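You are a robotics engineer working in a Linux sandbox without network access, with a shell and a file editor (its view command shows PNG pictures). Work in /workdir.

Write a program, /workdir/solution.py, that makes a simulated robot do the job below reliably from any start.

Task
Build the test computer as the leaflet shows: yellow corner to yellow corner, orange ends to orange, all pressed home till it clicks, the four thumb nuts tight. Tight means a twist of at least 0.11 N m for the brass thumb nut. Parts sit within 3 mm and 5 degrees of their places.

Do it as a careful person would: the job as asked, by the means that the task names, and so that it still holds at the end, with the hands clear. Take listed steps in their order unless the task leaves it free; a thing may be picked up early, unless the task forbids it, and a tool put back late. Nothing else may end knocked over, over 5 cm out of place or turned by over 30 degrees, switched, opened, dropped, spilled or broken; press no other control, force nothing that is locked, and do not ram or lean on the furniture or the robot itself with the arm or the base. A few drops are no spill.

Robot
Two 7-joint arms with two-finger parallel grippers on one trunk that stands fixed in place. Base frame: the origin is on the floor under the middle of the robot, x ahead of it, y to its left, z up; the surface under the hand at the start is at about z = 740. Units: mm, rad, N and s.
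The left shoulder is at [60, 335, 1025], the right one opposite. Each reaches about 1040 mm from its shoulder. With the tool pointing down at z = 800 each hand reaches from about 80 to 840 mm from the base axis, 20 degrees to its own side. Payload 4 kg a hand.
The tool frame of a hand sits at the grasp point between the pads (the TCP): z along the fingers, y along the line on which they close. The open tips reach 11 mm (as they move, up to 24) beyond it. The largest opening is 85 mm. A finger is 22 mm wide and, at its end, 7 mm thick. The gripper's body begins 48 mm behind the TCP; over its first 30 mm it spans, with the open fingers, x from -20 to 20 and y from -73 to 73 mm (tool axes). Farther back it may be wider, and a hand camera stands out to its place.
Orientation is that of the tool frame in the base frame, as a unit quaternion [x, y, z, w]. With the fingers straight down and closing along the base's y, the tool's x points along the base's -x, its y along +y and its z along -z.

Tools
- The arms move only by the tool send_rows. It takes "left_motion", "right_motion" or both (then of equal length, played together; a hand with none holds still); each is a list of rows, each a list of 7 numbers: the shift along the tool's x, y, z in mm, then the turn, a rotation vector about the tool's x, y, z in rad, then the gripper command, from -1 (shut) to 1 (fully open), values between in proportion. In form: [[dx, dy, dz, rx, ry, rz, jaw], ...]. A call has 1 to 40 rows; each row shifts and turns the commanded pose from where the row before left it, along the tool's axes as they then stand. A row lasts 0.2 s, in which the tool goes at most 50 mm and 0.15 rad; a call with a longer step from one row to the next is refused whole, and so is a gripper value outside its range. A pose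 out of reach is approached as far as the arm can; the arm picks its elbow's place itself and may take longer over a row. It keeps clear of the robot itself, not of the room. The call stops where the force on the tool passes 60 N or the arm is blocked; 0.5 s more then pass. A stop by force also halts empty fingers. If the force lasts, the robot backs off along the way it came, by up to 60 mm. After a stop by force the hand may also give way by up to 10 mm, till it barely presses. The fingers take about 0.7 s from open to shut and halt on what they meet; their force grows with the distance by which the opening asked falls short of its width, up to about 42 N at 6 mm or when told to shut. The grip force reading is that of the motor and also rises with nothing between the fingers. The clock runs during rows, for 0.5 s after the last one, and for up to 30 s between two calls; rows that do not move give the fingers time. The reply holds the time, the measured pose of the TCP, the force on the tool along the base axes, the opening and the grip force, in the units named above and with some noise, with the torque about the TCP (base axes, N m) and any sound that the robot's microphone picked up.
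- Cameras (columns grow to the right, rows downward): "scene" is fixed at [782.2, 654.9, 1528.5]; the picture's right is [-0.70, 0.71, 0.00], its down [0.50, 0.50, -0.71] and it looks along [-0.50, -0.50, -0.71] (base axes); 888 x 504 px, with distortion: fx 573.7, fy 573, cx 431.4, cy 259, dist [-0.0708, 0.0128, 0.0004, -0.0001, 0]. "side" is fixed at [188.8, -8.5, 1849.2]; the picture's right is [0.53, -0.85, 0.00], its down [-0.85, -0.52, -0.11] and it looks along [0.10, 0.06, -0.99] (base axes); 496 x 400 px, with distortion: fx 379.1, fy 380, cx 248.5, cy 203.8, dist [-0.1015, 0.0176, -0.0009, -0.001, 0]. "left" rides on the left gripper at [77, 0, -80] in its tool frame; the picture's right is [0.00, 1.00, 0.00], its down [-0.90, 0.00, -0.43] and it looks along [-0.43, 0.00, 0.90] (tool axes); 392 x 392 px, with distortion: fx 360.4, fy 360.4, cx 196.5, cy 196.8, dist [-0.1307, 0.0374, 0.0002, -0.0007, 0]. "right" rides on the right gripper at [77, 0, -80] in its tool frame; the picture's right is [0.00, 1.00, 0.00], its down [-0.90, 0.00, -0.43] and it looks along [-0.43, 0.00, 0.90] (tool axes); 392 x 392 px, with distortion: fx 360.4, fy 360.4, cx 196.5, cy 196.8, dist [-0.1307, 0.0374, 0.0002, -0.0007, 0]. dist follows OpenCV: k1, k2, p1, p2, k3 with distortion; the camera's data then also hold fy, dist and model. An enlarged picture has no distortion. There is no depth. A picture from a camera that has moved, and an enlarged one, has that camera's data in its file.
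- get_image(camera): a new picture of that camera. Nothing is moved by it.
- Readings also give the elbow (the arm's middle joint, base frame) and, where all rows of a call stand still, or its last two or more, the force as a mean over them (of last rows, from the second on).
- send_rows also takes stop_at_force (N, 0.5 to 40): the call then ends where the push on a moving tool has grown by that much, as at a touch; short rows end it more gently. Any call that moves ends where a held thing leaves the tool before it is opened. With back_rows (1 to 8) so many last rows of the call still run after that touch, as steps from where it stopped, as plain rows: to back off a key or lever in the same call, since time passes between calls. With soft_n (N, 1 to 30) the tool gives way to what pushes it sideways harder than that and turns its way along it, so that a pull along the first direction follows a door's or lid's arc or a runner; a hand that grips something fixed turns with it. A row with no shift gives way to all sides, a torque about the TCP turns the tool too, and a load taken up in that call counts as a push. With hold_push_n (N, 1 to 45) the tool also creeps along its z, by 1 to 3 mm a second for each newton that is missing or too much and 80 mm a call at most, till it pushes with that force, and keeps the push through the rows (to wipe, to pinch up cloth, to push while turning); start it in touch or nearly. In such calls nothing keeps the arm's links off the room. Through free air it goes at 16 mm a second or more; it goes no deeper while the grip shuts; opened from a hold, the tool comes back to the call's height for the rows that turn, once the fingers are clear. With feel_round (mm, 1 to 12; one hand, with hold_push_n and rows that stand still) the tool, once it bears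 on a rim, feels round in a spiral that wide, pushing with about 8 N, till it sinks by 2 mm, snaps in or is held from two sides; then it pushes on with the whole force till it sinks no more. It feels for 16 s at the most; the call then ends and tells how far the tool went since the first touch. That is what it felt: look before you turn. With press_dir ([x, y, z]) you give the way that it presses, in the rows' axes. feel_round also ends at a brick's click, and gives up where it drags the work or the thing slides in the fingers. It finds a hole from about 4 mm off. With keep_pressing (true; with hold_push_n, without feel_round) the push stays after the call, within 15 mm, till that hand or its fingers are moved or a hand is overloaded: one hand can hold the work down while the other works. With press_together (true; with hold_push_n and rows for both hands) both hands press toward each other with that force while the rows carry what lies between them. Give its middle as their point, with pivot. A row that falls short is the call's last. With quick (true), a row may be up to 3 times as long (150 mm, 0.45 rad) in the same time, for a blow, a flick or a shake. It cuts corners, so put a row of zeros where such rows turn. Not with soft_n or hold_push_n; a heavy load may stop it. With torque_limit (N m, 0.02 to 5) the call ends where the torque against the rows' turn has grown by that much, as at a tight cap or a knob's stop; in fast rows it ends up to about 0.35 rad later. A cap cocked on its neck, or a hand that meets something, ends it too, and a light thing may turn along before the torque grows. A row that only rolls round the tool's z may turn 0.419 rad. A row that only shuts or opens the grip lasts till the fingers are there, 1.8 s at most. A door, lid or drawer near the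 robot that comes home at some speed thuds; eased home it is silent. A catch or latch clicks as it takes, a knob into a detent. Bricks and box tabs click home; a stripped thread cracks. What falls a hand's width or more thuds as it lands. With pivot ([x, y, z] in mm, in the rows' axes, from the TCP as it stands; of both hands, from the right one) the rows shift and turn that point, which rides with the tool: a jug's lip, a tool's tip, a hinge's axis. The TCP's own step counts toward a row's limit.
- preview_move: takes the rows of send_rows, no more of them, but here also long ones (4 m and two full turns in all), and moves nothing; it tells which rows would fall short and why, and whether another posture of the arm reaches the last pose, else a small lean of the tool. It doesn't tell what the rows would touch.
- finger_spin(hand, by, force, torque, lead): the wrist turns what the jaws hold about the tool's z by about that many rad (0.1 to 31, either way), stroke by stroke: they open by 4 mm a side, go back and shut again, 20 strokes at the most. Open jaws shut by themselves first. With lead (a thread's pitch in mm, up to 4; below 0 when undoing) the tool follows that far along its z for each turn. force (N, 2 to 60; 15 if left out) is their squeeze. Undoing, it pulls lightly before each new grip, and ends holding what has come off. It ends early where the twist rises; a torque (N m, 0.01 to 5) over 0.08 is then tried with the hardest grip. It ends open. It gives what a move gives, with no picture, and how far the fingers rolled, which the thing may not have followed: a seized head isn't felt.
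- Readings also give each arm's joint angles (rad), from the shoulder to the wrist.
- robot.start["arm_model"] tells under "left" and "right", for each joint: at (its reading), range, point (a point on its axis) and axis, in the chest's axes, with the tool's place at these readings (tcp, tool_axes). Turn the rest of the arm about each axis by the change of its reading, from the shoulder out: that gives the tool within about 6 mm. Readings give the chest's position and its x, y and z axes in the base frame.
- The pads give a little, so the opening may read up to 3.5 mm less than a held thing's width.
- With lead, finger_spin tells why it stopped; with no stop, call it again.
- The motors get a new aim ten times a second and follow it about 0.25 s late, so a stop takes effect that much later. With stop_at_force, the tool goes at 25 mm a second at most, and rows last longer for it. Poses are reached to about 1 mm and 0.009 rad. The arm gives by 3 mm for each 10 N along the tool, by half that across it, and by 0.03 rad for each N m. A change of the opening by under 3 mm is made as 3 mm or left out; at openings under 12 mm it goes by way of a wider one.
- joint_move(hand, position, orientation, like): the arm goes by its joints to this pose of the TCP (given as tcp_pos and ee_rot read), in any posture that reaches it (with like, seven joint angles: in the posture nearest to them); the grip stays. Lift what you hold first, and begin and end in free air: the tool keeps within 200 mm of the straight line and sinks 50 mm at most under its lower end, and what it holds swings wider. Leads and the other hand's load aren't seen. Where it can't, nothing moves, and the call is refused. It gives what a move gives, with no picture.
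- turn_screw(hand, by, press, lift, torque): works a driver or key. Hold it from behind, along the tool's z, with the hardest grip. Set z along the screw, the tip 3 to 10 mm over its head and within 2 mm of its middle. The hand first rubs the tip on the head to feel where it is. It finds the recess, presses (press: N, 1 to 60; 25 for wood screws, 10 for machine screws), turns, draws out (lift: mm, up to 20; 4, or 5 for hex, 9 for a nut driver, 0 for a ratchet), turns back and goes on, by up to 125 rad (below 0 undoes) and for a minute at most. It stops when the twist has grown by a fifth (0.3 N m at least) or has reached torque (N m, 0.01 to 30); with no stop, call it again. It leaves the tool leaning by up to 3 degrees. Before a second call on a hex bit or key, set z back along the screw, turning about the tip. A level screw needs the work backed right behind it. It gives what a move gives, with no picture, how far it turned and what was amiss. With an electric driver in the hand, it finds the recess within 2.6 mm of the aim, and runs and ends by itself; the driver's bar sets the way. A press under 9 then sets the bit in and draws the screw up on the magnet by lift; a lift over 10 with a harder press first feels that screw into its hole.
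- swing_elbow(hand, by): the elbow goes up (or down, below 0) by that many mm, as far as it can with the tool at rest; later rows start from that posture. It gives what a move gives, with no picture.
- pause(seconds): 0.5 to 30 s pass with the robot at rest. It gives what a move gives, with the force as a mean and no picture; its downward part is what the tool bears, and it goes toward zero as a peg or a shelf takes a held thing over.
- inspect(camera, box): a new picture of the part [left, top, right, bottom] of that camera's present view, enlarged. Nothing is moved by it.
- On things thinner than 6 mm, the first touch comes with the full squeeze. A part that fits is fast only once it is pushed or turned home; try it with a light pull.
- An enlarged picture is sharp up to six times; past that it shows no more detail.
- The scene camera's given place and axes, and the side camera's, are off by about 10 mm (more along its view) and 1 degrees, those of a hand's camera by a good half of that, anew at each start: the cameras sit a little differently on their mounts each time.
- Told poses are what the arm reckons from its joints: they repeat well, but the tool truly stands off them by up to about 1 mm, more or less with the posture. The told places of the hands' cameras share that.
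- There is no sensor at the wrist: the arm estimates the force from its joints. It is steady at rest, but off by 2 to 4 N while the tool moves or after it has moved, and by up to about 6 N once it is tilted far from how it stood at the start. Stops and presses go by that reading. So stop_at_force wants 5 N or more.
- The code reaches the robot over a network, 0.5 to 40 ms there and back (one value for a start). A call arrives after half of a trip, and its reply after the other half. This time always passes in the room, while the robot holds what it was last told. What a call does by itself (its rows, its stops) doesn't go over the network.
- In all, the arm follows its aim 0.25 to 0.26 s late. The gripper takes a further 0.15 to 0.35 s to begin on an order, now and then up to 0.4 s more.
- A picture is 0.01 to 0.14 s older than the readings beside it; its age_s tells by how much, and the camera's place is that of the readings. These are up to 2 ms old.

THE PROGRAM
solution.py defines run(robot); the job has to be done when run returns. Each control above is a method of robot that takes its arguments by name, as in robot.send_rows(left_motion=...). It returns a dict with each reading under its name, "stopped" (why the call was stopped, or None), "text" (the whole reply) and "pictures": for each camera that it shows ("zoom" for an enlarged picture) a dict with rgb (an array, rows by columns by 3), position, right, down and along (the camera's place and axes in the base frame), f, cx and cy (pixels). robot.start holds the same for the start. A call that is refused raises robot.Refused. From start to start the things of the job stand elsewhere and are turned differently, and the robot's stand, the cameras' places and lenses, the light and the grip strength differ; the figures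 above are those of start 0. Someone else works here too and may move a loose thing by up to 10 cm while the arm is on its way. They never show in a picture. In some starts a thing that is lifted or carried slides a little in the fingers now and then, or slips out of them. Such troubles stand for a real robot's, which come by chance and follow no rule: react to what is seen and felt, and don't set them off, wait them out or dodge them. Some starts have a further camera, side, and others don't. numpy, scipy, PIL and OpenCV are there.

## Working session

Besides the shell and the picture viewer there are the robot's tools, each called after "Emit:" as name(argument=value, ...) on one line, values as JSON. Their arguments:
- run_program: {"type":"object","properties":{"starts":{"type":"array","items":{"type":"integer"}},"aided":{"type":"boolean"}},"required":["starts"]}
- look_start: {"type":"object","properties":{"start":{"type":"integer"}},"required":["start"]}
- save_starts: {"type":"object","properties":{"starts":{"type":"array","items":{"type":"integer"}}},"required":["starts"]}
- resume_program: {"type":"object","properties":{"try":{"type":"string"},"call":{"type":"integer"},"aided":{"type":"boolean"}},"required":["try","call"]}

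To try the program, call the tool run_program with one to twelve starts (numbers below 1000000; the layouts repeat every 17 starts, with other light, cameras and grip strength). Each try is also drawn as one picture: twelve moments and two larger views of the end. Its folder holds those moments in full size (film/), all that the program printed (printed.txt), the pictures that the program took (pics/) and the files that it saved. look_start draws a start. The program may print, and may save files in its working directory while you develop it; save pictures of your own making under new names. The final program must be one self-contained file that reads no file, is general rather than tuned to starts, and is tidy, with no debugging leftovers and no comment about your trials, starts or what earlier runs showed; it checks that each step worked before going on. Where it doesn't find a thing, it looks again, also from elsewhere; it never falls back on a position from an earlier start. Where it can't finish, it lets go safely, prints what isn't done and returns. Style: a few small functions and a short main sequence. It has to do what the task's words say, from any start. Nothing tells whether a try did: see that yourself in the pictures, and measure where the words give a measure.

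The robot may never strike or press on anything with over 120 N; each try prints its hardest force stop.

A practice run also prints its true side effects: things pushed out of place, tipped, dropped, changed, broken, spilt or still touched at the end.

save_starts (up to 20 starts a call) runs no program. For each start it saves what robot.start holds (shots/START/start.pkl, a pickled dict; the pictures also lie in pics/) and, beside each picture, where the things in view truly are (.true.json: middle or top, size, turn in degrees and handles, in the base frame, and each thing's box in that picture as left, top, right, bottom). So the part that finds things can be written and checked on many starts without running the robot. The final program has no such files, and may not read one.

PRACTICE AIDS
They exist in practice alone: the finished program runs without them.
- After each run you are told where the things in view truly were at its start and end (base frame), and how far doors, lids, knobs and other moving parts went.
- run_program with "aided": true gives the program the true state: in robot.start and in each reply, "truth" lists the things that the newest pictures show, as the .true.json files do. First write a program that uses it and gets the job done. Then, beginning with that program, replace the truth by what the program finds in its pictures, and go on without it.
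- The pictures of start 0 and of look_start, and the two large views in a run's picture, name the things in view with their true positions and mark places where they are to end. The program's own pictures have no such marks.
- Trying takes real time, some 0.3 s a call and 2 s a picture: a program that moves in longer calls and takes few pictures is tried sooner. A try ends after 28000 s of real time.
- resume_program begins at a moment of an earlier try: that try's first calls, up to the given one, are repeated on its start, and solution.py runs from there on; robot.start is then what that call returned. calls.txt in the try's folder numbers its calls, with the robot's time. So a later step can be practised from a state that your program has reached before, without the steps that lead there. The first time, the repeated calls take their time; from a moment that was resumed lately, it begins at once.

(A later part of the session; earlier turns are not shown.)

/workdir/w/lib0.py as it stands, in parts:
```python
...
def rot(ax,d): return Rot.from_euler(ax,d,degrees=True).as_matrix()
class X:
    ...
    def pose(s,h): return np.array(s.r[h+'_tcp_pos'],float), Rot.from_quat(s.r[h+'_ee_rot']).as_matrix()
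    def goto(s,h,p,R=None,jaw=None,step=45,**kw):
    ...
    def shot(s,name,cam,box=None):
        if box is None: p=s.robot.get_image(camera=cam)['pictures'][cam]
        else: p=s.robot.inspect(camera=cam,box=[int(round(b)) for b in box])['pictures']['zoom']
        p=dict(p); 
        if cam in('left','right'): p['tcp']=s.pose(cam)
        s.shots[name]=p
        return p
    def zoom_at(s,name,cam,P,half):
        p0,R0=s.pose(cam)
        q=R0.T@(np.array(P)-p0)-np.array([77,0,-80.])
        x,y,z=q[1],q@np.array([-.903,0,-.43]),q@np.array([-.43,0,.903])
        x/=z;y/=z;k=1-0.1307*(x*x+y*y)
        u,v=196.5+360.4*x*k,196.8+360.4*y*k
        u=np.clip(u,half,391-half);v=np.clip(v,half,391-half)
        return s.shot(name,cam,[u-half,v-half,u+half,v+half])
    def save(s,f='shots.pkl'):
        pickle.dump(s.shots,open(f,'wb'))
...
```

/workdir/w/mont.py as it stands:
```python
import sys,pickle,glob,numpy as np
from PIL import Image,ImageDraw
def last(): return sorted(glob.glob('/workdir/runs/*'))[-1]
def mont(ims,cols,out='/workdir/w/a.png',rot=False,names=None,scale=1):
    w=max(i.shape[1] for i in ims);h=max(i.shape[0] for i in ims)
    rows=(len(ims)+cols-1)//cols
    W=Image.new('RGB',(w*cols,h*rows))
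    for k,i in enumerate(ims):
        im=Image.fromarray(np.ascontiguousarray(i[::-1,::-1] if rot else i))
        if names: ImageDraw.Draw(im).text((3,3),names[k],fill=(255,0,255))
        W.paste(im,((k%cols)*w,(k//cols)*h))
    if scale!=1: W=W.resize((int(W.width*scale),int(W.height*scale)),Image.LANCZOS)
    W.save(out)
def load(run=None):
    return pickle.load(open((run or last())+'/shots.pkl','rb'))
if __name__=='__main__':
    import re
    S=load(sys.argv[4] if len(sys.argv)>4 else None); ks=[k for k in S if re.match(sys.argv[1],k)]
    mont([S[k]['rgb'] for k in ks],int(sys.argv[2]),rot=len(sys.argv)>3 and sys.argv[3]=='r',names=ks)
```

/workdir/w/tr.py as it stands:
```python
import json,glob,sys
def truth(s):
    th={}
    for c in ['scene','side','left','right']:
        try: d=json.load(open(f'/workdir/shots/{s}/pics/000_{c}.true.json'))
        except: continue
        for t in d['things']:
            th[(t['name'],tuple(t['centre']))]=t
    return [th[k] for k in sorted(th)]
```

View /workdir/w/a.png

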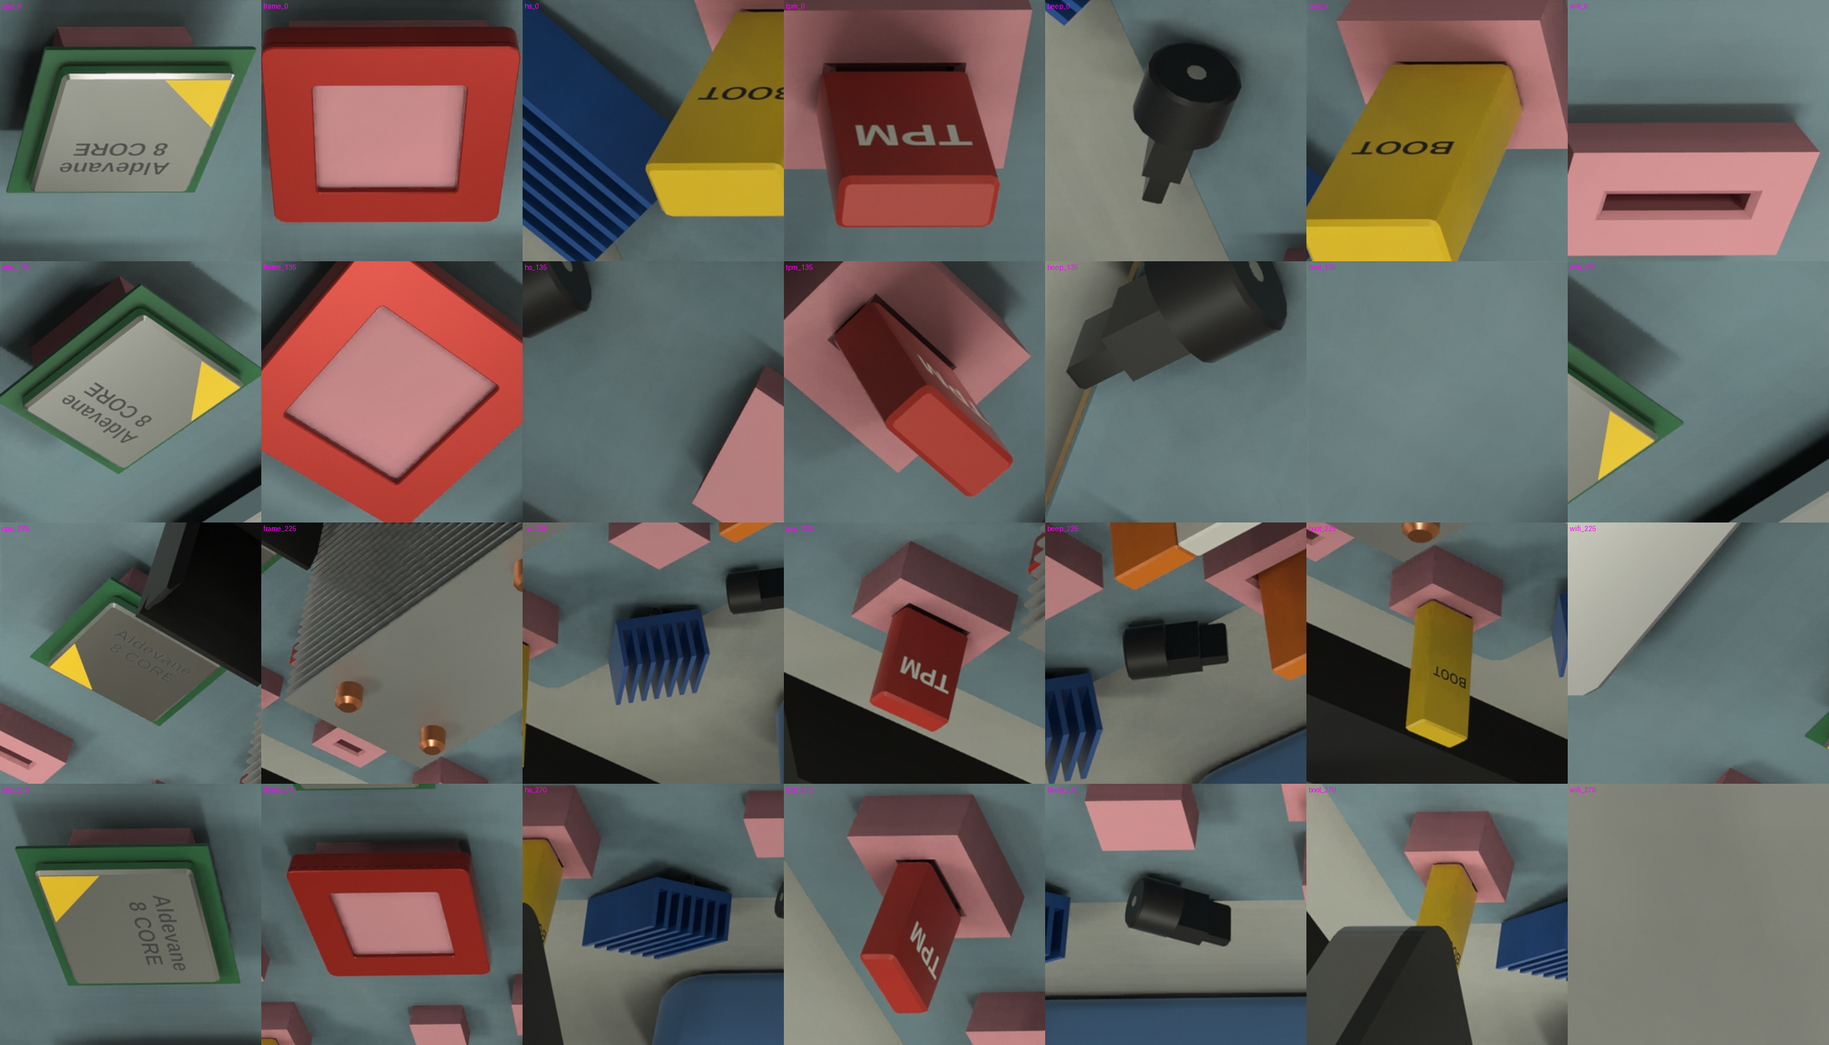

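```bash
cd /workdir
cat >> w/lib0.py <<'E'
from scipy.optimize import least_squares
class Kin:
    def __init__(s,start,h):
        m=start['arm_model'][h]; c=np.array(start['chest position'])
        s.at=np.array(m['at']); s.pt=np.array(m['point'])+c; s.ax=np.array(m['axis']); s.lim=np.array(m['range'])
        s.ax/=np.linalg.norm(s.ax,axis=1)[:,None]
        s.tcp=np.array(m['tcp'])+c; s.R=np.array(m['tool_axes']).T
    def fk(s,q):
        Rs=Rot.from_rotvec(s.ax*(q-s.at)[:,None]).as_matrix()
        R=np.eye(3);t=np.zeros(3);P=[];A=[]
        for i in range(7):
            P.append(R@s.pt[i]+t);A.append(R@s.ax[i])
            t=t+R@(s.pt[i]-Rs[i]@s.pt[i]);R=R@Rs[i]
        return R@s.tcp+t,R@s.R,np.array(P),np.array(A)
    def ik(s,p,R):
        best=None
        az=np.arctan2(p[1]-s.pt[1,1],p[0]-s.pt[1,0])
        for q7 in(-2,0,2):
            def f(q):
                a,B,P,_=s.fk(q)
                return np.r_[a-p,300*Rot.from_matrix(B@R.T).as_rotvec(),0.5*q[2]]
            o=least_squares(f,[az*s.ax[0,2],.5,0,1.4,0,1.2,q7],bounds=(s.lim[:,0]+.02,s.lim[:,1]-.02))
            if best is None or o.cost<best.cost: best=o
        return best.x,np.linalg.norm(best.fun[:6])
def jm(x,h,p,R):
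    q,e=Kin(x.robot.start,h).ik(np.array(p,float),R)
    t=time.time()
    try: x.r=x.robot.joint_move(hand=h,position=list(map(float,p)),orientation=list(Rot.from_matrix(R).as_quat()),like=list(q))
    except x.robot.Refused as ex: print('refused',ex); return
    print('jm',h,np.round(q,2),round(e,1),'->',np.round(x.r[h+'_joint angles'],2),np.round(x.pose(h)[0]-p,1),x.r['stopped'],x.r['time_s'],round(time.time()-t,1))
def jlook(x,h,target,dist,R):
    jm(x,h,np.array(target)-R@(np.array([77,0,-80.])+np.array([-0.43,0,0.903])*dist),R)
E
cat w/lib0.py - > solution.py <<'E'
def run(robot):
    x=X(robot)
    jm(x,'right',[450,-150,1000],rot('z',180)@D)
    print(x.r['text'][-600:])
    jm(x,'left',[430,130,1020],rot('z',-90)@rot('y',-55)@D)
    for k,(yaw,jaw) in enumerate([(180,1),(90,1),(90,0),(90,-1),(180,-1),(270,-1)]):
        x.goto('right',[450,-150,1000],rot('z',yaw)@D,jaw=jaw)
        x.r=robot.pause(seconds=0.6)
        print(yaw,x.pose('right')[0],x.r['right_joint angles'],x.r['right_width'])
        x.shot(f'g{k}','left')
        x.zoom_at(f'z{k}','left',[450,-150,1030],75)
    x.goto('right',[450,-150,1000],rot('z',180)@D)
    for j in (1,0.5,0,-0.5,-0.8,-1):
        x.goto('right',[450,-150,1000],jaw=j); x.r=robot.pause(seconds=0.8)
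        x.shot(f'f{j}','right'); print(j,x.r['right_width'],x.r['right_grip_force'],x.pose('right')[0])
    for d in (0.2,0.2,0.5,-0.5,1,-1,5,-5,20,-20):
        p0=x.pose('right')[0]
        x.r=robot.send_rows(right_motion=[[d,0,0,0,0,0,-1]]); p1=x.pose('right')[0]
        x.r=robot.pause(seconds=0.5); print(d,np.round(p1-p0,2),np.round(x.pose('right')[0]-p0,2),x.r['right_ft_force'])
    print(robot.preview_move(right_motion=[[0,300,0,0,0,0,-1],[600,0,0,0,0,0,-1]]))
    x.save()
E
```

```text
(no output)
```

Emit:
run_program(starts=[0])

```text
start 0: the program ran to its end; ended at 75 s after 66 calls; force stops 0; side effects: none; picture: runs/006_start0/film.png
truly, at the start (base frame, mm): green mainboard middle [458.0, 385.0, 782.0], turned -90.0 degrees; processor middle [340.0, -90.0, 767.0], turned -90.0 degrees; brass thumb nut middle [396.0, 513.0, 758.0], turned -24.0 degrees; brass thumb nut middle [254.0, 494.0, 758.0], turned 117.0 degrees; brass thumb nut middle [313.0, 381.0, 758.0], turned -80.0 degrees; brass thumb nut middle [263.0, 126.0, 758.0], turned 103.0 degrees; socket frame middle [336.0, -172.0, 764.0], turned -90.0 degrees; chipset heat sink middle [290.0, -301.0, 757.0], turned -140.0 degrees; wireless module middle [249.0, 22.0, 755.0], turned -122.0 degrees; security module middle [270.0, -145.0, 769.0], turned -90.0 degrees; beeper module middle [338.0, -299.0, 757.0], turned 58.0 degrees; boot stick middle [270.0, -255.0, 778.0], turned -90.0 degrees; white memory module middle [443.0, -236.0, 769.0], turned -90.0 degrees; white memory module middle [443.0, -284.0, 769.0], turned -90.0 degrees; tower cooler middle [453.0, -95.0, 808.0], turned -90.0 degrees; cooler fan middle [596.0, -191.0, 781.0], turned 178.0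 degrees
truly, at the end (base frame, mm): green mainboard middle [458.0, 385.0, 782.0], turned -90.0 degrees; processor middle [340.0, -90.0, 767.0], turned -90.0 degrees; brass thumb nut middle [396.0, 513.0, 758.0], turned -24.0 degrees; brass thumb nut middle [254.0, 494.0, 758.0], turned 117.0 degrees; brass thumb nut middle [313.0, 381.0, 758.0], turned -80.0 degrees; brass thumb nut middle [263.0, 126.0, 758.0], turned 103.0 degrees; socket frame middle [336.0, -172.0, 764.0], turned -90.0 degrees; chipset heat sink middle [290.0, -301.0, 757.0], turned -140.0 degrees; wireless module middle [249.0, 22.0, 755.0], turned -122.0 degrees; security module middle [270.0, -145.0, 769.0], turned -90.0 degrees; beeper module middle [338.0, -299.0, 757.0], turned 58.0 degrees; boot stick middle [270.0, -255.0, 778.0], turned -90.0 degrees; white memory module middle [443.0, -236.0, 769.0], turned -90.0 degrees; white memory module middle [443.0, -284.0, 769.0], turned -90.0 degrees; tower cooler middle [453.0, -95.0, 808.0], turned -90.0 degrees; cooler fan middle [596.0, -191.0, 781.0], turned 178.0 degrees
jm right [ 0.43  0.33  0.    1.61 -0.    1.2  -0.43] 0.0 -> [ 0.4   0.33 -0.04  1.61  0.01  1.21 -0.44] [ 0.4 -0.3  0.3] None 9.2 6.0
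eft_ft_force: [-0.4, -0.3, -0.3]
left_torque: [0.06, -0.09, 0.1]
left_width: 85.2
left_grip_force: 0.0
left_joint angles: [-0.063, 0.197, -0.52, 1.534, 0.099, 1.433, 2.679]
left_elbow: [139.2, 341.2, 1438.1]
right_tcp_pos: [450.4, -150.3, 1000.3]
right_ee_rot: [1.0, 0.0, -0.001, 0.001]
right_ft_force: [1.0, 0.7, -0.9]
right_torque: [-0.3, -0.09, -0.25]
right_width: 85.2
right_grip_force: 0.0
right_joint angles: [0.4, 0.333, -0.04, 1.606, 0.014, 1.206, -0.443]
right_elbow: [188.9, -281.9, 1423.0]
chest position: [-0.1, 0.0, 1025.0]
chest axes: [[1.0, 0.0, 0.0], [0.0, 1.0, 0.0], [0.0, 0.0, 1.0]]
jm left [-0.15  0.36 -0.    1.98 -1.02  1.25 -0.84] 0.0 -> [-0.13  0.36  0.02  1.98 -1.03  1.25 -0.83] [ 0.  -0.2  0.2] None 20.3 6.6
180 [ 449.3 -149.9  999.3] [0.398, 0.328, -0.042, 1.616, 0.012, 1.192, -0.442] 85.2
90 [ 450.2 -149.8 1001.2] [0.649, 0.33, 0.298, 1.618, -0.098, 1.208, -1.899] 85.2
90 [ 450.6 -150.   999.6] [0.644, 0.337, 0.298, 1.613, -0.106, 1.213, -1.899] 42.3
90 [ 450.  -149.5 1000.5] [0.646, 0.335, 0.298, 1.611, -0.105, 1.216, -1.902] 0.0
180 [ 449.5 -150.1  999.9] [0.426, 0.328, -0.009, 1.613, 0.007, 1.199, -0.435] 0.0
270 [ 449.8 -150.2 1000.1] [0.194, 0.347, -0.321, 1.606, 0.113, 1.203, 1.03] 0.0
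1 85.2 0.0 [ 449.6 -149.8  999.9]
0.5 63.9 0.0 [ 450.3 -150.5  999.9]
0 42.0 0.0 [ 449.6 -149.8  999.9]
-0.5 21.2 0.0 [ 450.7 -149.9 1000.2]
-0.8 8.3 0.1 [ 449.4 -150.1 1000.5]
-1 0.0 29.5 [ 450.2 -149.6  999.6]
0.2 [0. 0. 0.] [0. 0. 0.] [0.9, 0.4, -0.8]
0.2 [0. 0. 0.] [0. 0. 0.] [0.9, 0.3, -0.8]
0.5 [ 1.2 -0.5  0.1] [ 1.2 -0.1  0.1] [0.2, 0.7, -0.9]
-0.5 [-0.5 -0.9  0.4] [-0.5 -0.8  0.3] [0.4, 0.6, -1.0]
1 [ 0.6  1.  -0.2] [ 0.7  1.  -0.1] [0.0, 0.5, -1.1]
-1 [-0.4 -1.   0.1] [-0.5 -1.   0. ] [-0.1, 0.7, -1.0]
5 [ 4.6  0.5 -0.3] [ 4.5  0.7 -0.2] [-0.1, 1.5, -1.5]
-5 [-5.2  0.1  0.1] [-5.2 -0.1 -0.2] [0.2, 1.1, -1.2]
20 [20.8  0.  -0.1] [20.5 -0.1  0.3] [-0.2, 1.1, -1.9]
-20 [-20.2   0.5   0.5] [-19.9   0.4   0.1] [0.0, 1.5, -0.7]
{'stopped': None, 'text': 'right hand would fall short: row 2 (row 2: joint 4 at its end (1 is at the shoulder); short by 323.0 mm and 0.0 rad; no clear posture reaches the last pose from here)', 'right hand would fall short': 'row 2 (row 2: joint 4 at its end (1 is at the shoulder); short by 323.0 mm and 0.0 rad; no clear posture reaches the last pose from here)', 'pictures': {}}
```

```bash
cd /workdir; cat runs/006*/printed.txt | cut -c1-700; python3 w/mont.py '[gzf]' 6; python3 -c "
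from PIL import Image
im=Image.open('w/a.png'); im.resize((im.width*3//4,im.height*3//4),Image.LANCZOS).save('w/a.png')"
```

```text
jm right [ 0.43  0.33  0.    1.61 -0.    1.2  -0.43] 0.0 -> [ 0.4   0.33 -0.04  1.61  0.01  1.21 -0.44] [ 0.4 -0.3  0.3] None 9.2 6.0
eft_ft_force: [-0.4, -0.3, -0.3]
left_torque: [0.06, -0.09, 0.1]
left_width: 85.2
left_grip_force: 0.0
left_joint angles: [-0.063, 0.197, -0.52, 1.534, 0.099, 1.433, 2.679]
left_elbow: [139.2, 341.2, 1438.1]
right_tcp_pos: [450.4, -150.3, 1000.3]
right_ee_rot: [1.0, 0.0, -0.001, 0.001]
right_ft_force: [1.0, 0.7, -0.9]
right_torque: [-0.3, -0.09, -0.25]
right_width: 85.2
right_grip_force: 0.0
right_joint angles: [0.4, 0.333, -0.04, 1.606, 0.014, 1.206, -0.443]
right_elbow: [188.9, -281.9, 1423.0]
chest position: [-0.1, 0.0, 1025.0]
chest axes: [[1.0, 0.0, 0.0], [0.0, 1.0, 0.0], [0.0, 0.0, 1.0]]
jm left [-0.15  0.36 -0.    1.98 -1.02  1.25 -0.84] 0.0 -> [-0.13  0.36  0.02  1.98 -1.03  1.25 -0.83] [ 0.  -0.2  0.2] None 20.3 6.6
180 [ 449.3 -149.9  999.3] [0.398, 0.328, -0.042, 1.616, 0.012, 1.192, -0.442] 85.2
90 [ 450.2 -149.8 1001.2] [0.649, 0.33, 0.298, 1.618, -0.098, 1.208, -1.899] 85.2
90 [ 450.6 -150.   999.6] [0.644, 0.337, 0.298, 1.613, -0.106, 1.213, -1.899] 42.3
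90 [ 450.  -149.5 1000.5] [0.646, 0.335, 0.298, 1.611, -0.105, 1.216, -1.902] 0.0
180 [ 449.5 -150.1  999.9] [0.426, 0.328, -0.009, 1.613, 0.007, 1.199, -0.435] 0.0
270 [ 449.8 -150.2 1000.1] [0.194, 0.347, -0.321, 1.606, 0.113, 1.203, 1.03] 0.0
1 85.2 0.0 [ 449.6 -149.8  999.9]
0.5 63.9 0.0 [ 450.3 -150.5  999.9]
0 42.0 0.0 [ 449.6 -149.8  999.9]
-0.5 21.2 0.0 [ 450.7 -149.9 1000.2]
-0.8 8.3 0.1 [ 449.4 -150.1 1000.5]
-1 0.0 29.5 [ 450.2 -149.6  999.6]
0.2 [0. 0. 0.] [0. 0. 0.] [0.9, 0.4, -0.8]
0.2 [0. 0. 0.] [0. 0. 0.] [0.9, 0.3, -0.8]
0.5 [ 1.2 -0.5  0.1] [ 1.2 -0.1  0.1] [0.2, 0.7, -0.9]
-0.5 [-0.5 -0.9  0.4] [-0.5 -0.8  0.3] [0.4, 0.6, -1.0]
1 [ 0.6  1.  -0.2] [ 0.7  1.  -0.1] [0.0, 0.5, -1.1]
-1 [-0.4 -1.   0.1] [-0.5 -1.   0. ] [-0.1, 0.7, -1.0]
5 [ 4.6  0.5 -0.3] [ 4.5  0.7 -0.2] [-0.1, 1.5, -1.5]
-5 [-5.2  0.1  0.1] [-5.2 -0.1 -0.2] [0.2, 1.1, -1.2]
20 [20.8  0.  -0.1] [20.5 -0.1  0.3] [-0.2, 1.1, -1.9]
-20 [-20.2   0.5   0.5] [-19.9   0.4   0.1] [0.0, 1.5, -0.7]
{'stopped': None, 'text': 'right hand would fall short: row 2 (row 2: joint 4 at its end (1 is at the shoulder); short by 323.0 mm and 0.0 rad; no clear posture reaches the last pose from here)', 'right hand would fall short': 'row 2 (row 2: joint 4 at its end (1 is at the shoulder); short by 323.0 mm and 0.0 rad; no clear posture reaches the last pose from here)', 'pictures': {}}
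```

View /workdir/w/a.png

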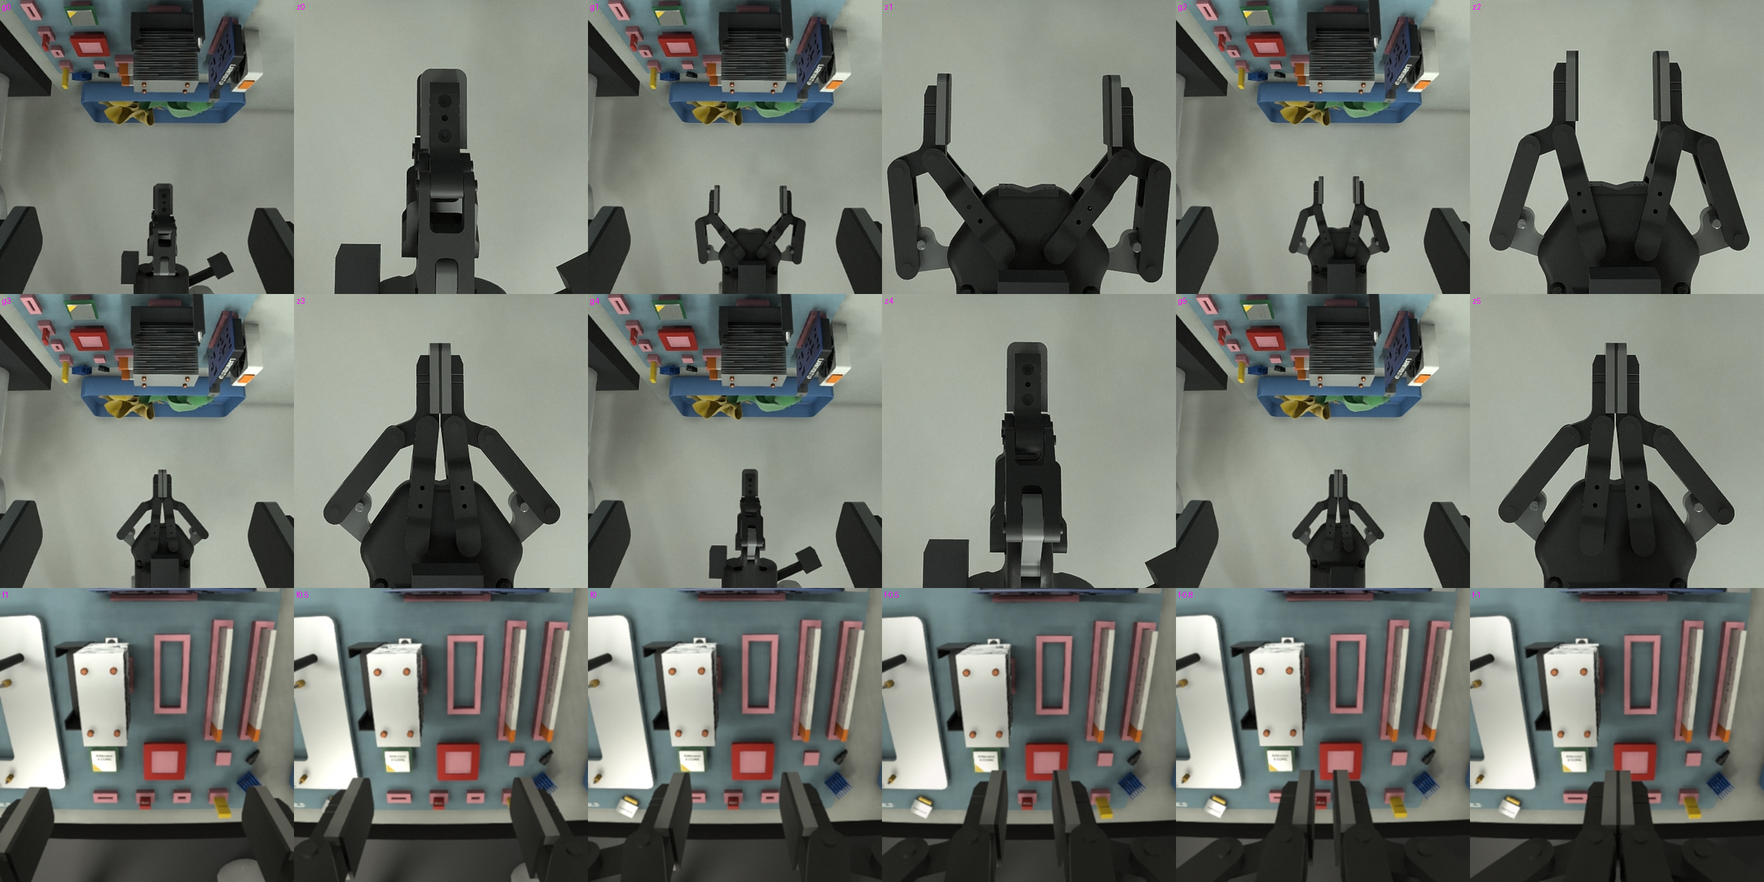

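```bash
cd /workdir; cat w/lib0.py - > solution.py <<'E'
def run(robot):
    x=X(robot); t0=time.time()
    h='left'
    x.goto(h,[450,200,1000],rot('z',60)@D,jaw=0)
    def rep(tag,rows,n,**kw):
        P=[];cum=np.zeros(3);t=time.time();ts=x.r['time_s'];Q=[]
        for i in range(n):
            rr=rows(i)
            x.r=robot.send_rows(left_motion=[list(r)+[0,0,0,0] for r in rr],**kw)
            cum+=np.sum(rr,0)
            p,R=x.pose(h); P.append(R0.T@(p-p0)-cum);Q.append(Rot.from_matrix(R0.T@R).as_rotvec())
        P=np.array(P);print(tag,'mean',P.mean(0).round(2),'sd',P.std(0).round(2),'rot sd',(np.std(Q,0)*1000).round(1),'real',round((time.time()-t)/n,2),'sim',round((x.r['time_s']-ts)/n,2)); print('   ',P[:,0].round(1),P[:,1].round(1))
    p0,R0=x.pose(h); R0=rot('z',60)@D
    rep('zero',lambda i:[[0,0,0]],8)
    rep('z5',lambda i:[[0,0,5*(-1)**i]],12)
    rep('z5 slow',lambda i:[[0,0,(-1)**i]]*5,12)
    rep('z5 +still',lambda i:[[0,0,5*(-1)**i]]+[[0,0,0]]*3,12)
    rep('z5 saf',lambda i:[[0,0,5*(-1)**i]],12,stop_at_force=8)
    rep('z.3',lambda i:[[0,0,.3*(1 if i<6 else -1)]],12)
    rep('x.1',lambda i:[[.1*(1 if i<6 else -1),0,0]],12)
    rep('z40',lambda i:[[0,0,40*(-1)**i]],8)
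    print(t0%1000,time.time()%1000)
E
```

```text
(no output)
```

Emit:
run_program(starts=[0,3,11])

```text
start 0: the program ran to its end; ended at 82 s after 89 calls; force stops 0; side effects: none; picture: runs/007_start0/film.png
truly, at the start (base frame, mm): green mainboard middle [458.0, 385.0, 782.0], turned -90.0 degrees; processor middle [340.0, -90.0, 767.0], turned -90.0 degrees; brass thumb nut middle [396.0, 513.0, 758.0], turned -24.0 degrees; brass thumb nut middle [254.0, 494.0, 758.0], turned 117.0 degrees; brass thumb nut middle [313.0, 381.0, 758.0], turned -80.0 degrees; brass thumb nut middle [263.0, 126.0, 758.0], turned 103.0 degrees; socket frame middle [336.0, -172.0, 764.0], turned -90.0 degrees; chipset heat sink middle [290.0, -301.0, 757.0], turned -140.0 degrees; wireless module middle [249.0, 22.0, 755.0], turned -122.0 degrees; security module middle [270.0, -145.0, 769.0], turned -90.0 degrees; beeper module middle [338.0, -299.0, 757.0], turned 58.0 degrees; boot stick middle [270.0, -255.0, 778.0], turned -90.0 degrees; white memory module middle [443.0, -236.0, 769.0], turned -90.0 degrees; white memory module middle [443.0, -284.0, 769.0], turned -90.0 degrees; tower cooler middle [453.0, -95.0, 808.0], turned -90.0 degrees; cooler fan middle [596.0, -191.0, 781.0], turned 178.0 degrees
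truly, at the end (base frame, mm): green mainboard middle [458.0, 385.0, 782.0], turned -90.0 degrees; processor middle [340.0, -90.0, 767.0], turned -90.0 degrees; brass thumb nut middle [396.0, 513.0, 758.0], turned -24.0 degrees; brass thumb nut middle [254.0, 494.0, 758.0], turned 117.0 degrees; brass thumb nut middle [313.0, 381.0, 758.0], turned -80.0 degrees; brass thumb nut middle [263.0, 126.0, 758.0], turned 103.0 degrees; socket frame middle [336.0, -172.0, 764.0], turned -90.0 degrees; chipset heat sink middle [290.0, -301.0, 757.0], turned -140.0 degrees; wireless module middle [249.0, 22.0, 755.0], turned -122.0 degrees; beeper module middle [338.0, -299.0, 757.0], turned 58.0 degrees; boot stick middle [270.0, -255.0, 778.0], turned -90.0 degrees; white memory module middle [443.0, -236.0, 769.0], turned -90.0 degrees; white memory module middle [443.0, -284.0, 769.0], turned -90.0 degrees; tower cooler middle [453.0, -95.0, 808.0], turned -90.0 degrees; cooler fan middle [596.0, -191.0, 781.0], turned 178.0 degrees; small video card middle [555.0, -181.0, 790.0], turned -90.0 degrees
zero mean [-0.32 -0.16 -0.41] sd [0.   0.   0.03] rot sd [0. 0. 0.] real 0.72 sim 0.73
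    [-0.3 -0.3 -0.3 -0.3 -0.3 -0.3 -0.3 -0.3] [-0.2 -0.2 -0.2 -0.2 -0.2 -0.2 -0.2 -0.2]
z5 mean [-0.08 -0.03 -0.3 ] sd [0.15 0.1  0.3 ] rot sd [1.2 0.6 0. ] real 0.76 sim 0.72
    [-0.4 -0.4 -0.  -0.1 -0.1 -0.   0.   0.  -0.2  0.1 -0.   0.1] [-0.  -0.   0.1  0.  -0.   0.1 -0.1  0.  -0.1 -0.2 -0.1 -0. ]
z5 slow mean [ 0.06 -0.04 -0.25] sd [0.17 0.11 0.2 ] rot sd [1.1 0.5 0. ] real 1.33 sim 1.52
    [ 0.2  0.2  0.   0.3  0.1  0.1  0.2  0.1  0.2 -0.2 -0.3 -0.2] [-0.3 -0.   0.   0.1 -0.   0.  -0.   0.  -0.1  0.1 -0.1 -0.1]
z5 +still mean [-0.15 -0.   -0.4 ] sd [0.08 0.2  0.2 ] rot sd [0. 0. 0.] real 1.21 sim 1.32
    [-0.1 -0.1 -0.2 -0.2 -0.3 -0.  -0.2 -0.1 -0.  -0.2 -0.3  0. ] [ 0.2 -0.   0.   0.  -0.4  0.1 -0.3  0.2 -0.1  0.3 -0.1  0. ]
z5 saf mean [-0.25 -0.06 -0.45] sd [0.11 0.2  0.23] rot sd [1.3 0.5 0. ] real 0.7 sim 0.72
    [-0.3 -0.2 -0.3 -0.2 -0.3 -0.  -0.  -0.3 -0.2 -0.4 -0.3 -0.3] [-0.2  0.2  0.3 -0.3 -0.4 -0.1 -0.1 -0.1 -0.2 -0.  -0.2  0.2]
z.3 mean [-0.38  0.14 -0.39] sd [0.06 0.14 0.36] rot sd [0. 0. 0.] real 0.67 sim 0.73
    [-0.3 -0.3 -0.4 -0.4 -0.5 -0.3 -0.4 -0.4 -0.4 -0.4 -0.3 -0.3] [ 0.2  0.3  0.   0.  -0.1  0.4  0.3  0.1  0.1  0.1  0.1  0.1]
x.1 mean [-0.61  0.06 -0.5 ] sd [0.18 0.   0.  ] rot sd [0. 0. 0.] real 0.67 sim 0.72
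    [-0.4 -0.5 -0.6 -0.7 -0.8 -0.9 -0.8 -0.7 -0.6 -0.5 -0.4 -0.3] [0.1 0.1 0.1 0.1 0.1 0.1 0.1 0.1 0.1 0.1 0.1 0.1]
z40 mean [-0.16 -0.11 -0.42] sd [0.34 0.29 0.26] rot sd [2.5 0.7 0. ] real 0.71 sim 0.74
    [-0.1 -0.4 -0.2 -0.9  0.2 -0.   0.3 -0.1] [-0.   0.3 -0.7  0.1 -0.3  0.1 -0.3  0. ]
751.6313927173615 829.6493203639984

start 3: the program ran to its end; ended at 81 s after 89 calls; force stops 0; side effects: none; picture: runs/007_start3/film.png
truly, at the start (base frame, mm): green mainboard middle [458.0, 385.0, 782.0], turned -90.0 degrees; processor middle [340.0, -90.0, 767.0], turned -90.0 degrees; brass thumb nut middle [328.0, 348.0, 758.0], turned 90.0 degrees; brass thumb nut middle [240.0, 451.0, 758.0], turned -89.0 degrees; brass thumb nut middle [306.0, 400.0, 758.0], turned -73.0 degrees; brass thumb nut middle [217.0, 65.0, 748.0], turned 93.0 degrees; socket frame middle [336.0, -172.0, 764.0], turned -90.0 degrees; chipset heat sink middle [338.0, -308.0, 755.0], turned -76.0 degrees; wireless module middle [229.0, -233.0, 751.0], turned 1.0 degrees; security module middle [270.0, -145.0, 769.0], turned -90.0 degrees; beeper module middle [262.0, -179.0, 757.0], turned -97.0 degrees; boot stick middle [270.0, -255.0, 778.0], turned -90.0 degrees; white memory module middle [443.0, -236.0, 769.0], turned -90.0 degrees; white memory module middle [443.0, -284.0, 769.0], turned -90.0 degrees; tower cooler middle [453.0, -95.0, 808.0], turned -90.0 degrees; cooler fan middle [453.0, -178.0, 792.0], turned -90.0 degrees
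truly, at the end (base frame, mm): green mainboard middle [458.0, 385.0, 782.0], turned -90.0 degrees; processor middle [340.0, -90.0, 767.0], turned -90.0 degrees; brass thumb nut middle [328.0, 348.0, 758.0], turned 90.0 degrees; brass thumb nut middle [240.0, 451.0, 758.0], turned -89.0 degrees; brass thumb nut middle [306.0, 400.0, 758.0], turned -73.0 degrees; brass thumb nut middle [217.0, 65.0, 748.0], turned 93.0 degrees; socket frame middle [336.0, -172.0, 764.0], turned -90.0 degrees; chipset heat sink middle [338.0, -308.0, 755.0], turned -76.0 degrees; wireless module middle [229.0, -233.0, 751.0], turned 1.0 degrees; security module middle [270.0, -145.0, 769.0], turned -90.0 degrees; beeper module middle [262.0, -179.0, 757.0], turned -97.0 degrees; boot stick middle [270.0, -255.0, 778.0], turned -90.0 degrees; white memory module middle [443.0, -236.0, 769.0], turned -90.0 degrees; white memory module middle [443.0, -284.0, 769.0], turned -90.0 degrees; tower cooler middle [453.0, -95.0, 808.0], turned -90.0 degrees; cooler fan middle [453.0, -178.0, 792.0], turned -90.0 degrees
zero mean [-0.09  0.05 -0.01] sd [0.   0.   0.03] rot sd [0. 0. 0.] real 0.69 sim 0.7
    [-0.1 -0.1 -0.1 -0.1 -0.1 -0.1 -0.1 -0.1] [0. 0. 0. 0. 0. 0. 0. 0.]
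z5 mean [-0.06  0.01  0.25] sd [0.1  0.13 0.35] rot sd [1.2 0.3 0. ] real 0.68 sim 0.7
    [-0.1 -0.1 -0.2 -0.2 -0.1 -0.1 -0.2 -0.1  0.   0.1  0.2 -0. ] [-0.1 -0.1 -0.3  0.1 -0.1  0.2  0.   0.2  0.   0.1 -0.1  0.1]
z5 slow mean [-0.22  0.19  0.24] sd [0.17 0.16 0.23] rot sd [0. 0. 0.] real 1.28 sim 1.51
    [-0.3 -0.1 -0.2  0.2 -0.4 -0.1 -0.2 -0.1 -0.5 -0.3 -0.3 -0.2] [ 0.4  0.4  0.5  0.1  0.1  0.2  0.   0.2 -0.1  0.2  0.2  0.1]
z5 +still mean [-0.33  0.09  0.33] sd [0.11 0.26 0.23] rot sd [0. 0. 0.] real 1.21 sim 1.3
    [-0.1 -0.2 -0.4 -0.2 -0.4 -0.3 -0.4 -0.4 -0.4 -0.4 -0.5 -0.3] [-0.2 -0.1 -0.3 -0.2  0.3  0.5  0.5  0.3 -0.  -0.   0.2  0.2]
z5 saf mean [-0.39  0.02  0.24] sd [0.07 0.16 0.08] rot sd [0. 0. 0.] real 0.72 sim 0.7
    [-0.4 -0.4 -0.4 -0.4 -0.3 -0.4 -0.4 -0.5 -0.3 -0.5 -0.3 -0.4] [-0.   0.1 -0.   0.3 -0.2  0.3 -0.1  0.2 -0.1  0.1 -0.3  0. ]
z.3 mean [-0.46  0.05  0.27] sd [0.08 0.06 0.3 ] rot sd [0. 0. 0.] real 0.62 sim 0.7
    [-0.4 -0.4 -0.4 -0.4 -0.4 -0.6 -0.5 -0.5 -0.5 -0.4 -0.4 -0.4] [ 0.   0.   0.  -0.   0.  -0.1  0.1  0.1  0.1  0.1  0.1  0.1]
x.1 mean [-0.1   0.16  0.58] sd [0.46 0.12 0.15] rot sd [0. 0. 0.] real 0.6 sim 0.7
    [-0.5 -0.6 -0.7 -0.8  0.3  0.1  0.2  0.3  0.4  0.5 -0.4 -0.3] [ 0.1  0.1  0.1  0.1  0.2  0.3  0.3  0.3  0.3  0.3 -0.1 -0.1]
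z40 mean [-0.03  0.2  -0.01] sd [0.27 0.37 0.38] rot sd [2.1 0.3 0. ] real 0.7 sim 0.71
    [-0.   0.3  0.3  0.1 -0.3 -0.   0.1 -0.6] [-0.2  0.9 -0.1  0.3  0.3  0.6  0.2 -0.2]
756.6203651428223 831.2934079170227

start 11: the program ran to its end; ended at 83 s after 89 calls; force stops 0; side effects: none; picture: runs/007_start11/film.png
truly, at the start (base frame, mm): green mainboard middle [458.0, 385.0, 782.0], turned -90.0 degrees; processor middle [340.0, -90.0, 767.0], turned -90.0 degrees; brass thumb nut middle [323.0, 398.0, 758.0], turned 36.0 degrees; brass thumb nut middle [254.0, 445.0, 758.0], turned -72.0 degrees; brass thumb nut middle [291.0, 497.0, 758.0], turned -174.0 degrees; brass thumb nut middle [258.0, 325.0, 758.0], turned 102.0 degrees; socket frame middle [336.0, -172.0, 764.0], turned -90.0 degrees; chipset heat sink middle [267.0, -290.0, 760.0], turned -2.0 degrees; wireless module middle [229.0, -161.0, 752.0], turned 41.0 degrees; security module middle [270.0, -145.0, 769.0], turned -90.0 degrees; beeper module middle [295.0, -227.0, 757.0], turned -65.0 degrees; boot stick middle [270.0, -255.0, 778.0], turned -90.0 degrees; white memory module middle [443.0, -236.0, 769.0], turned -90.0 degrees; white memory module middle [443.0, -284.0, 769.0], turned -90.0 degrees; tower cooler middle [453.0, -95.0, 808.0], turned -90.0 degrees; cooler fan middle [453.0, -178.0, 792.0], turned -90.0 degrees
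truly, at the end (base frame, mm): green mainboard middle [458.0, 385.0, 782.0], turned -90.0 degrees; processor middle [340.0, -90.0, 767.0], turned -90.0 degrees; brass thumb nut middle [323.0, 398.0, 758.0], turned 36.0 degrees; brass thumb nut middle [254.0, 445.0, 758.0], turned -72.0 degrees; brass thumb nut middle [291.0, 497.0, 758.0], turned -174.0 degrees; brass thumb nut middle [258.0, 325.0, 758.0], turned 102.0 degrees; socket frame middle [336.0, -172.0, 764.0], turned -90.0 degrees; chipset heat sink middle [267.0, -290.0, 760.0], turned -2.0 degrees; wireless module middle [229.0, -161.0, 752.0], turned 41.0 degrees; security module middle [270.0, -145.0, 769.0], turned -90.0 degrees; beeper module middle [295.0, -227.0, 757.0], turned -65.0 degrees; boot stick middle [270.0, -255.0, 778.0], turned -90.0 degrees; white memory module middle [443.0, -236.0, 769.0], turned -90.0 degrees; white memory module middle [443.0, -284.0, 769.0], turned -90.0 degrees; tower cooler middle [453.0, -95.0, 808.0], turned -90.0 degrees; cooler fan middle [453.0, -178.0, 792.0], turned -90.0 degrees
zero mean [-0.33  0.53 -0.12] sd [0.04 0.02 0.04] rot sd [0. 0. 0.] real 0.7 sim 0.72
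    [-0.4 -0.4 -0.3 -0.3 -0.4 -0.3 -0.4 -0.3] [0.6 0.6 0.5 0.5 0.6 0.5 0.6 0.5]
z5 mean [-0.18 -0.19 -0.09] sd [0.1  0.15 0.21] rot sd [0.8 0.8 0.8] real 0.78 sim 0.72
    [-0.3 -0.3 -0.2 -0.2 -0.2 -0.2  0.  -0.2 -0.2 -0.2  0.  -0.2] [-0.1 -0.1  0.  -0.2 -0.3 -0.3 -0.6 -0.2 -0.1 -0.1 -0.1 -0.1]
z5 slow mean [-0.07 -0.09 -0.04] sd [0.33 0.14 0.2 ] rot sd [0.8 0.2 0. ] real 1.3 sim 1.53
    [-0.   0.1 -0.8  0.  -0.1  0.   0.2  0.1  0.   0.1  0.2 -0.7] [-0.2 -0.1 -0.4  0.1 -0.1  0.  -0.1 -0.1  0.   0.  -0.  -0.3]
z5 +still mean [-0.28 -0.11 -0.11] sd [0.08 0.2  0.23] rot sd [0. 0. 0.] real 1.25 sim 1.32
    [-0.4 -0.2 -0.4 -0.3 -0.2 -0.3 -0.3 -0.3 -0.2 -0.3 -0.2 -0.1] [ 0.   0.1 -0.2  0.1 -0.2 -0.1 -0.5 -0.4 -0.2  0.1  0.  -0. ]
z5 saf mean [ 0.06 -0.04 -0.09] sd [0.16 0.15 0.19] rot sd [1.1 1.  1.1] real 0.73 sim 0.73
    [ 0.1 -0.1  0.1  0.  -0.1  0.2  0.3  0.2  0.1  0.3  0.1 -0.4] [-0.3 -0.1 -0.3  0.  -0.1  0.1 -0.2  0.3 -0.1  0.1  0.  -0. ]
z.3 mean [-0.28 -0.06 -0.04] sd [0.09 0.11 0.31] rot sd [0. 0. 0.] real 0.71 sim 0.73
    [-0.3 -0.2 -0.3 -0.3 -0.4 -0.5 -0.4 -0.2 -0.2 -0.2 -0.1 -0.2] [-0.1  0.   0.1  0.1 -0.2 -0.2 -0.2  0.   0.   0.  -0.  -0.1]
x.1 mean [-0.44 -0.15 -0.3 ] sd [0.18 0.02 0.  ] rot sd [0. 0. 0.] real 0.67 sim 0.73
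    [-0.3 -0.3 -0.5 -0.6 -0.6 -0.7 -0.7 -0.5 -0.5 -0.3 -0.2 -0.2] [-0.1 -0.2 -0.1 -0.1 -0.2 -0.2 -0.1 -0.2 -0.1 -0.2 -0.2 -0.1]
z40 mean [-0.31 -0.07 -0.07] sd [0.34 0.28 0.21] rot sd [1.9 0.4 0.9] real 0.71 sim 0.72
    [-0.1 -0.6  0.3 -0.3 -0.2 -0.9 -0.1 -0.4] [-0.5 -0.1 -0.2  0.4 -0.3  0.2 -0.   0. ]
753.7858650684357 832.4456386566162
```

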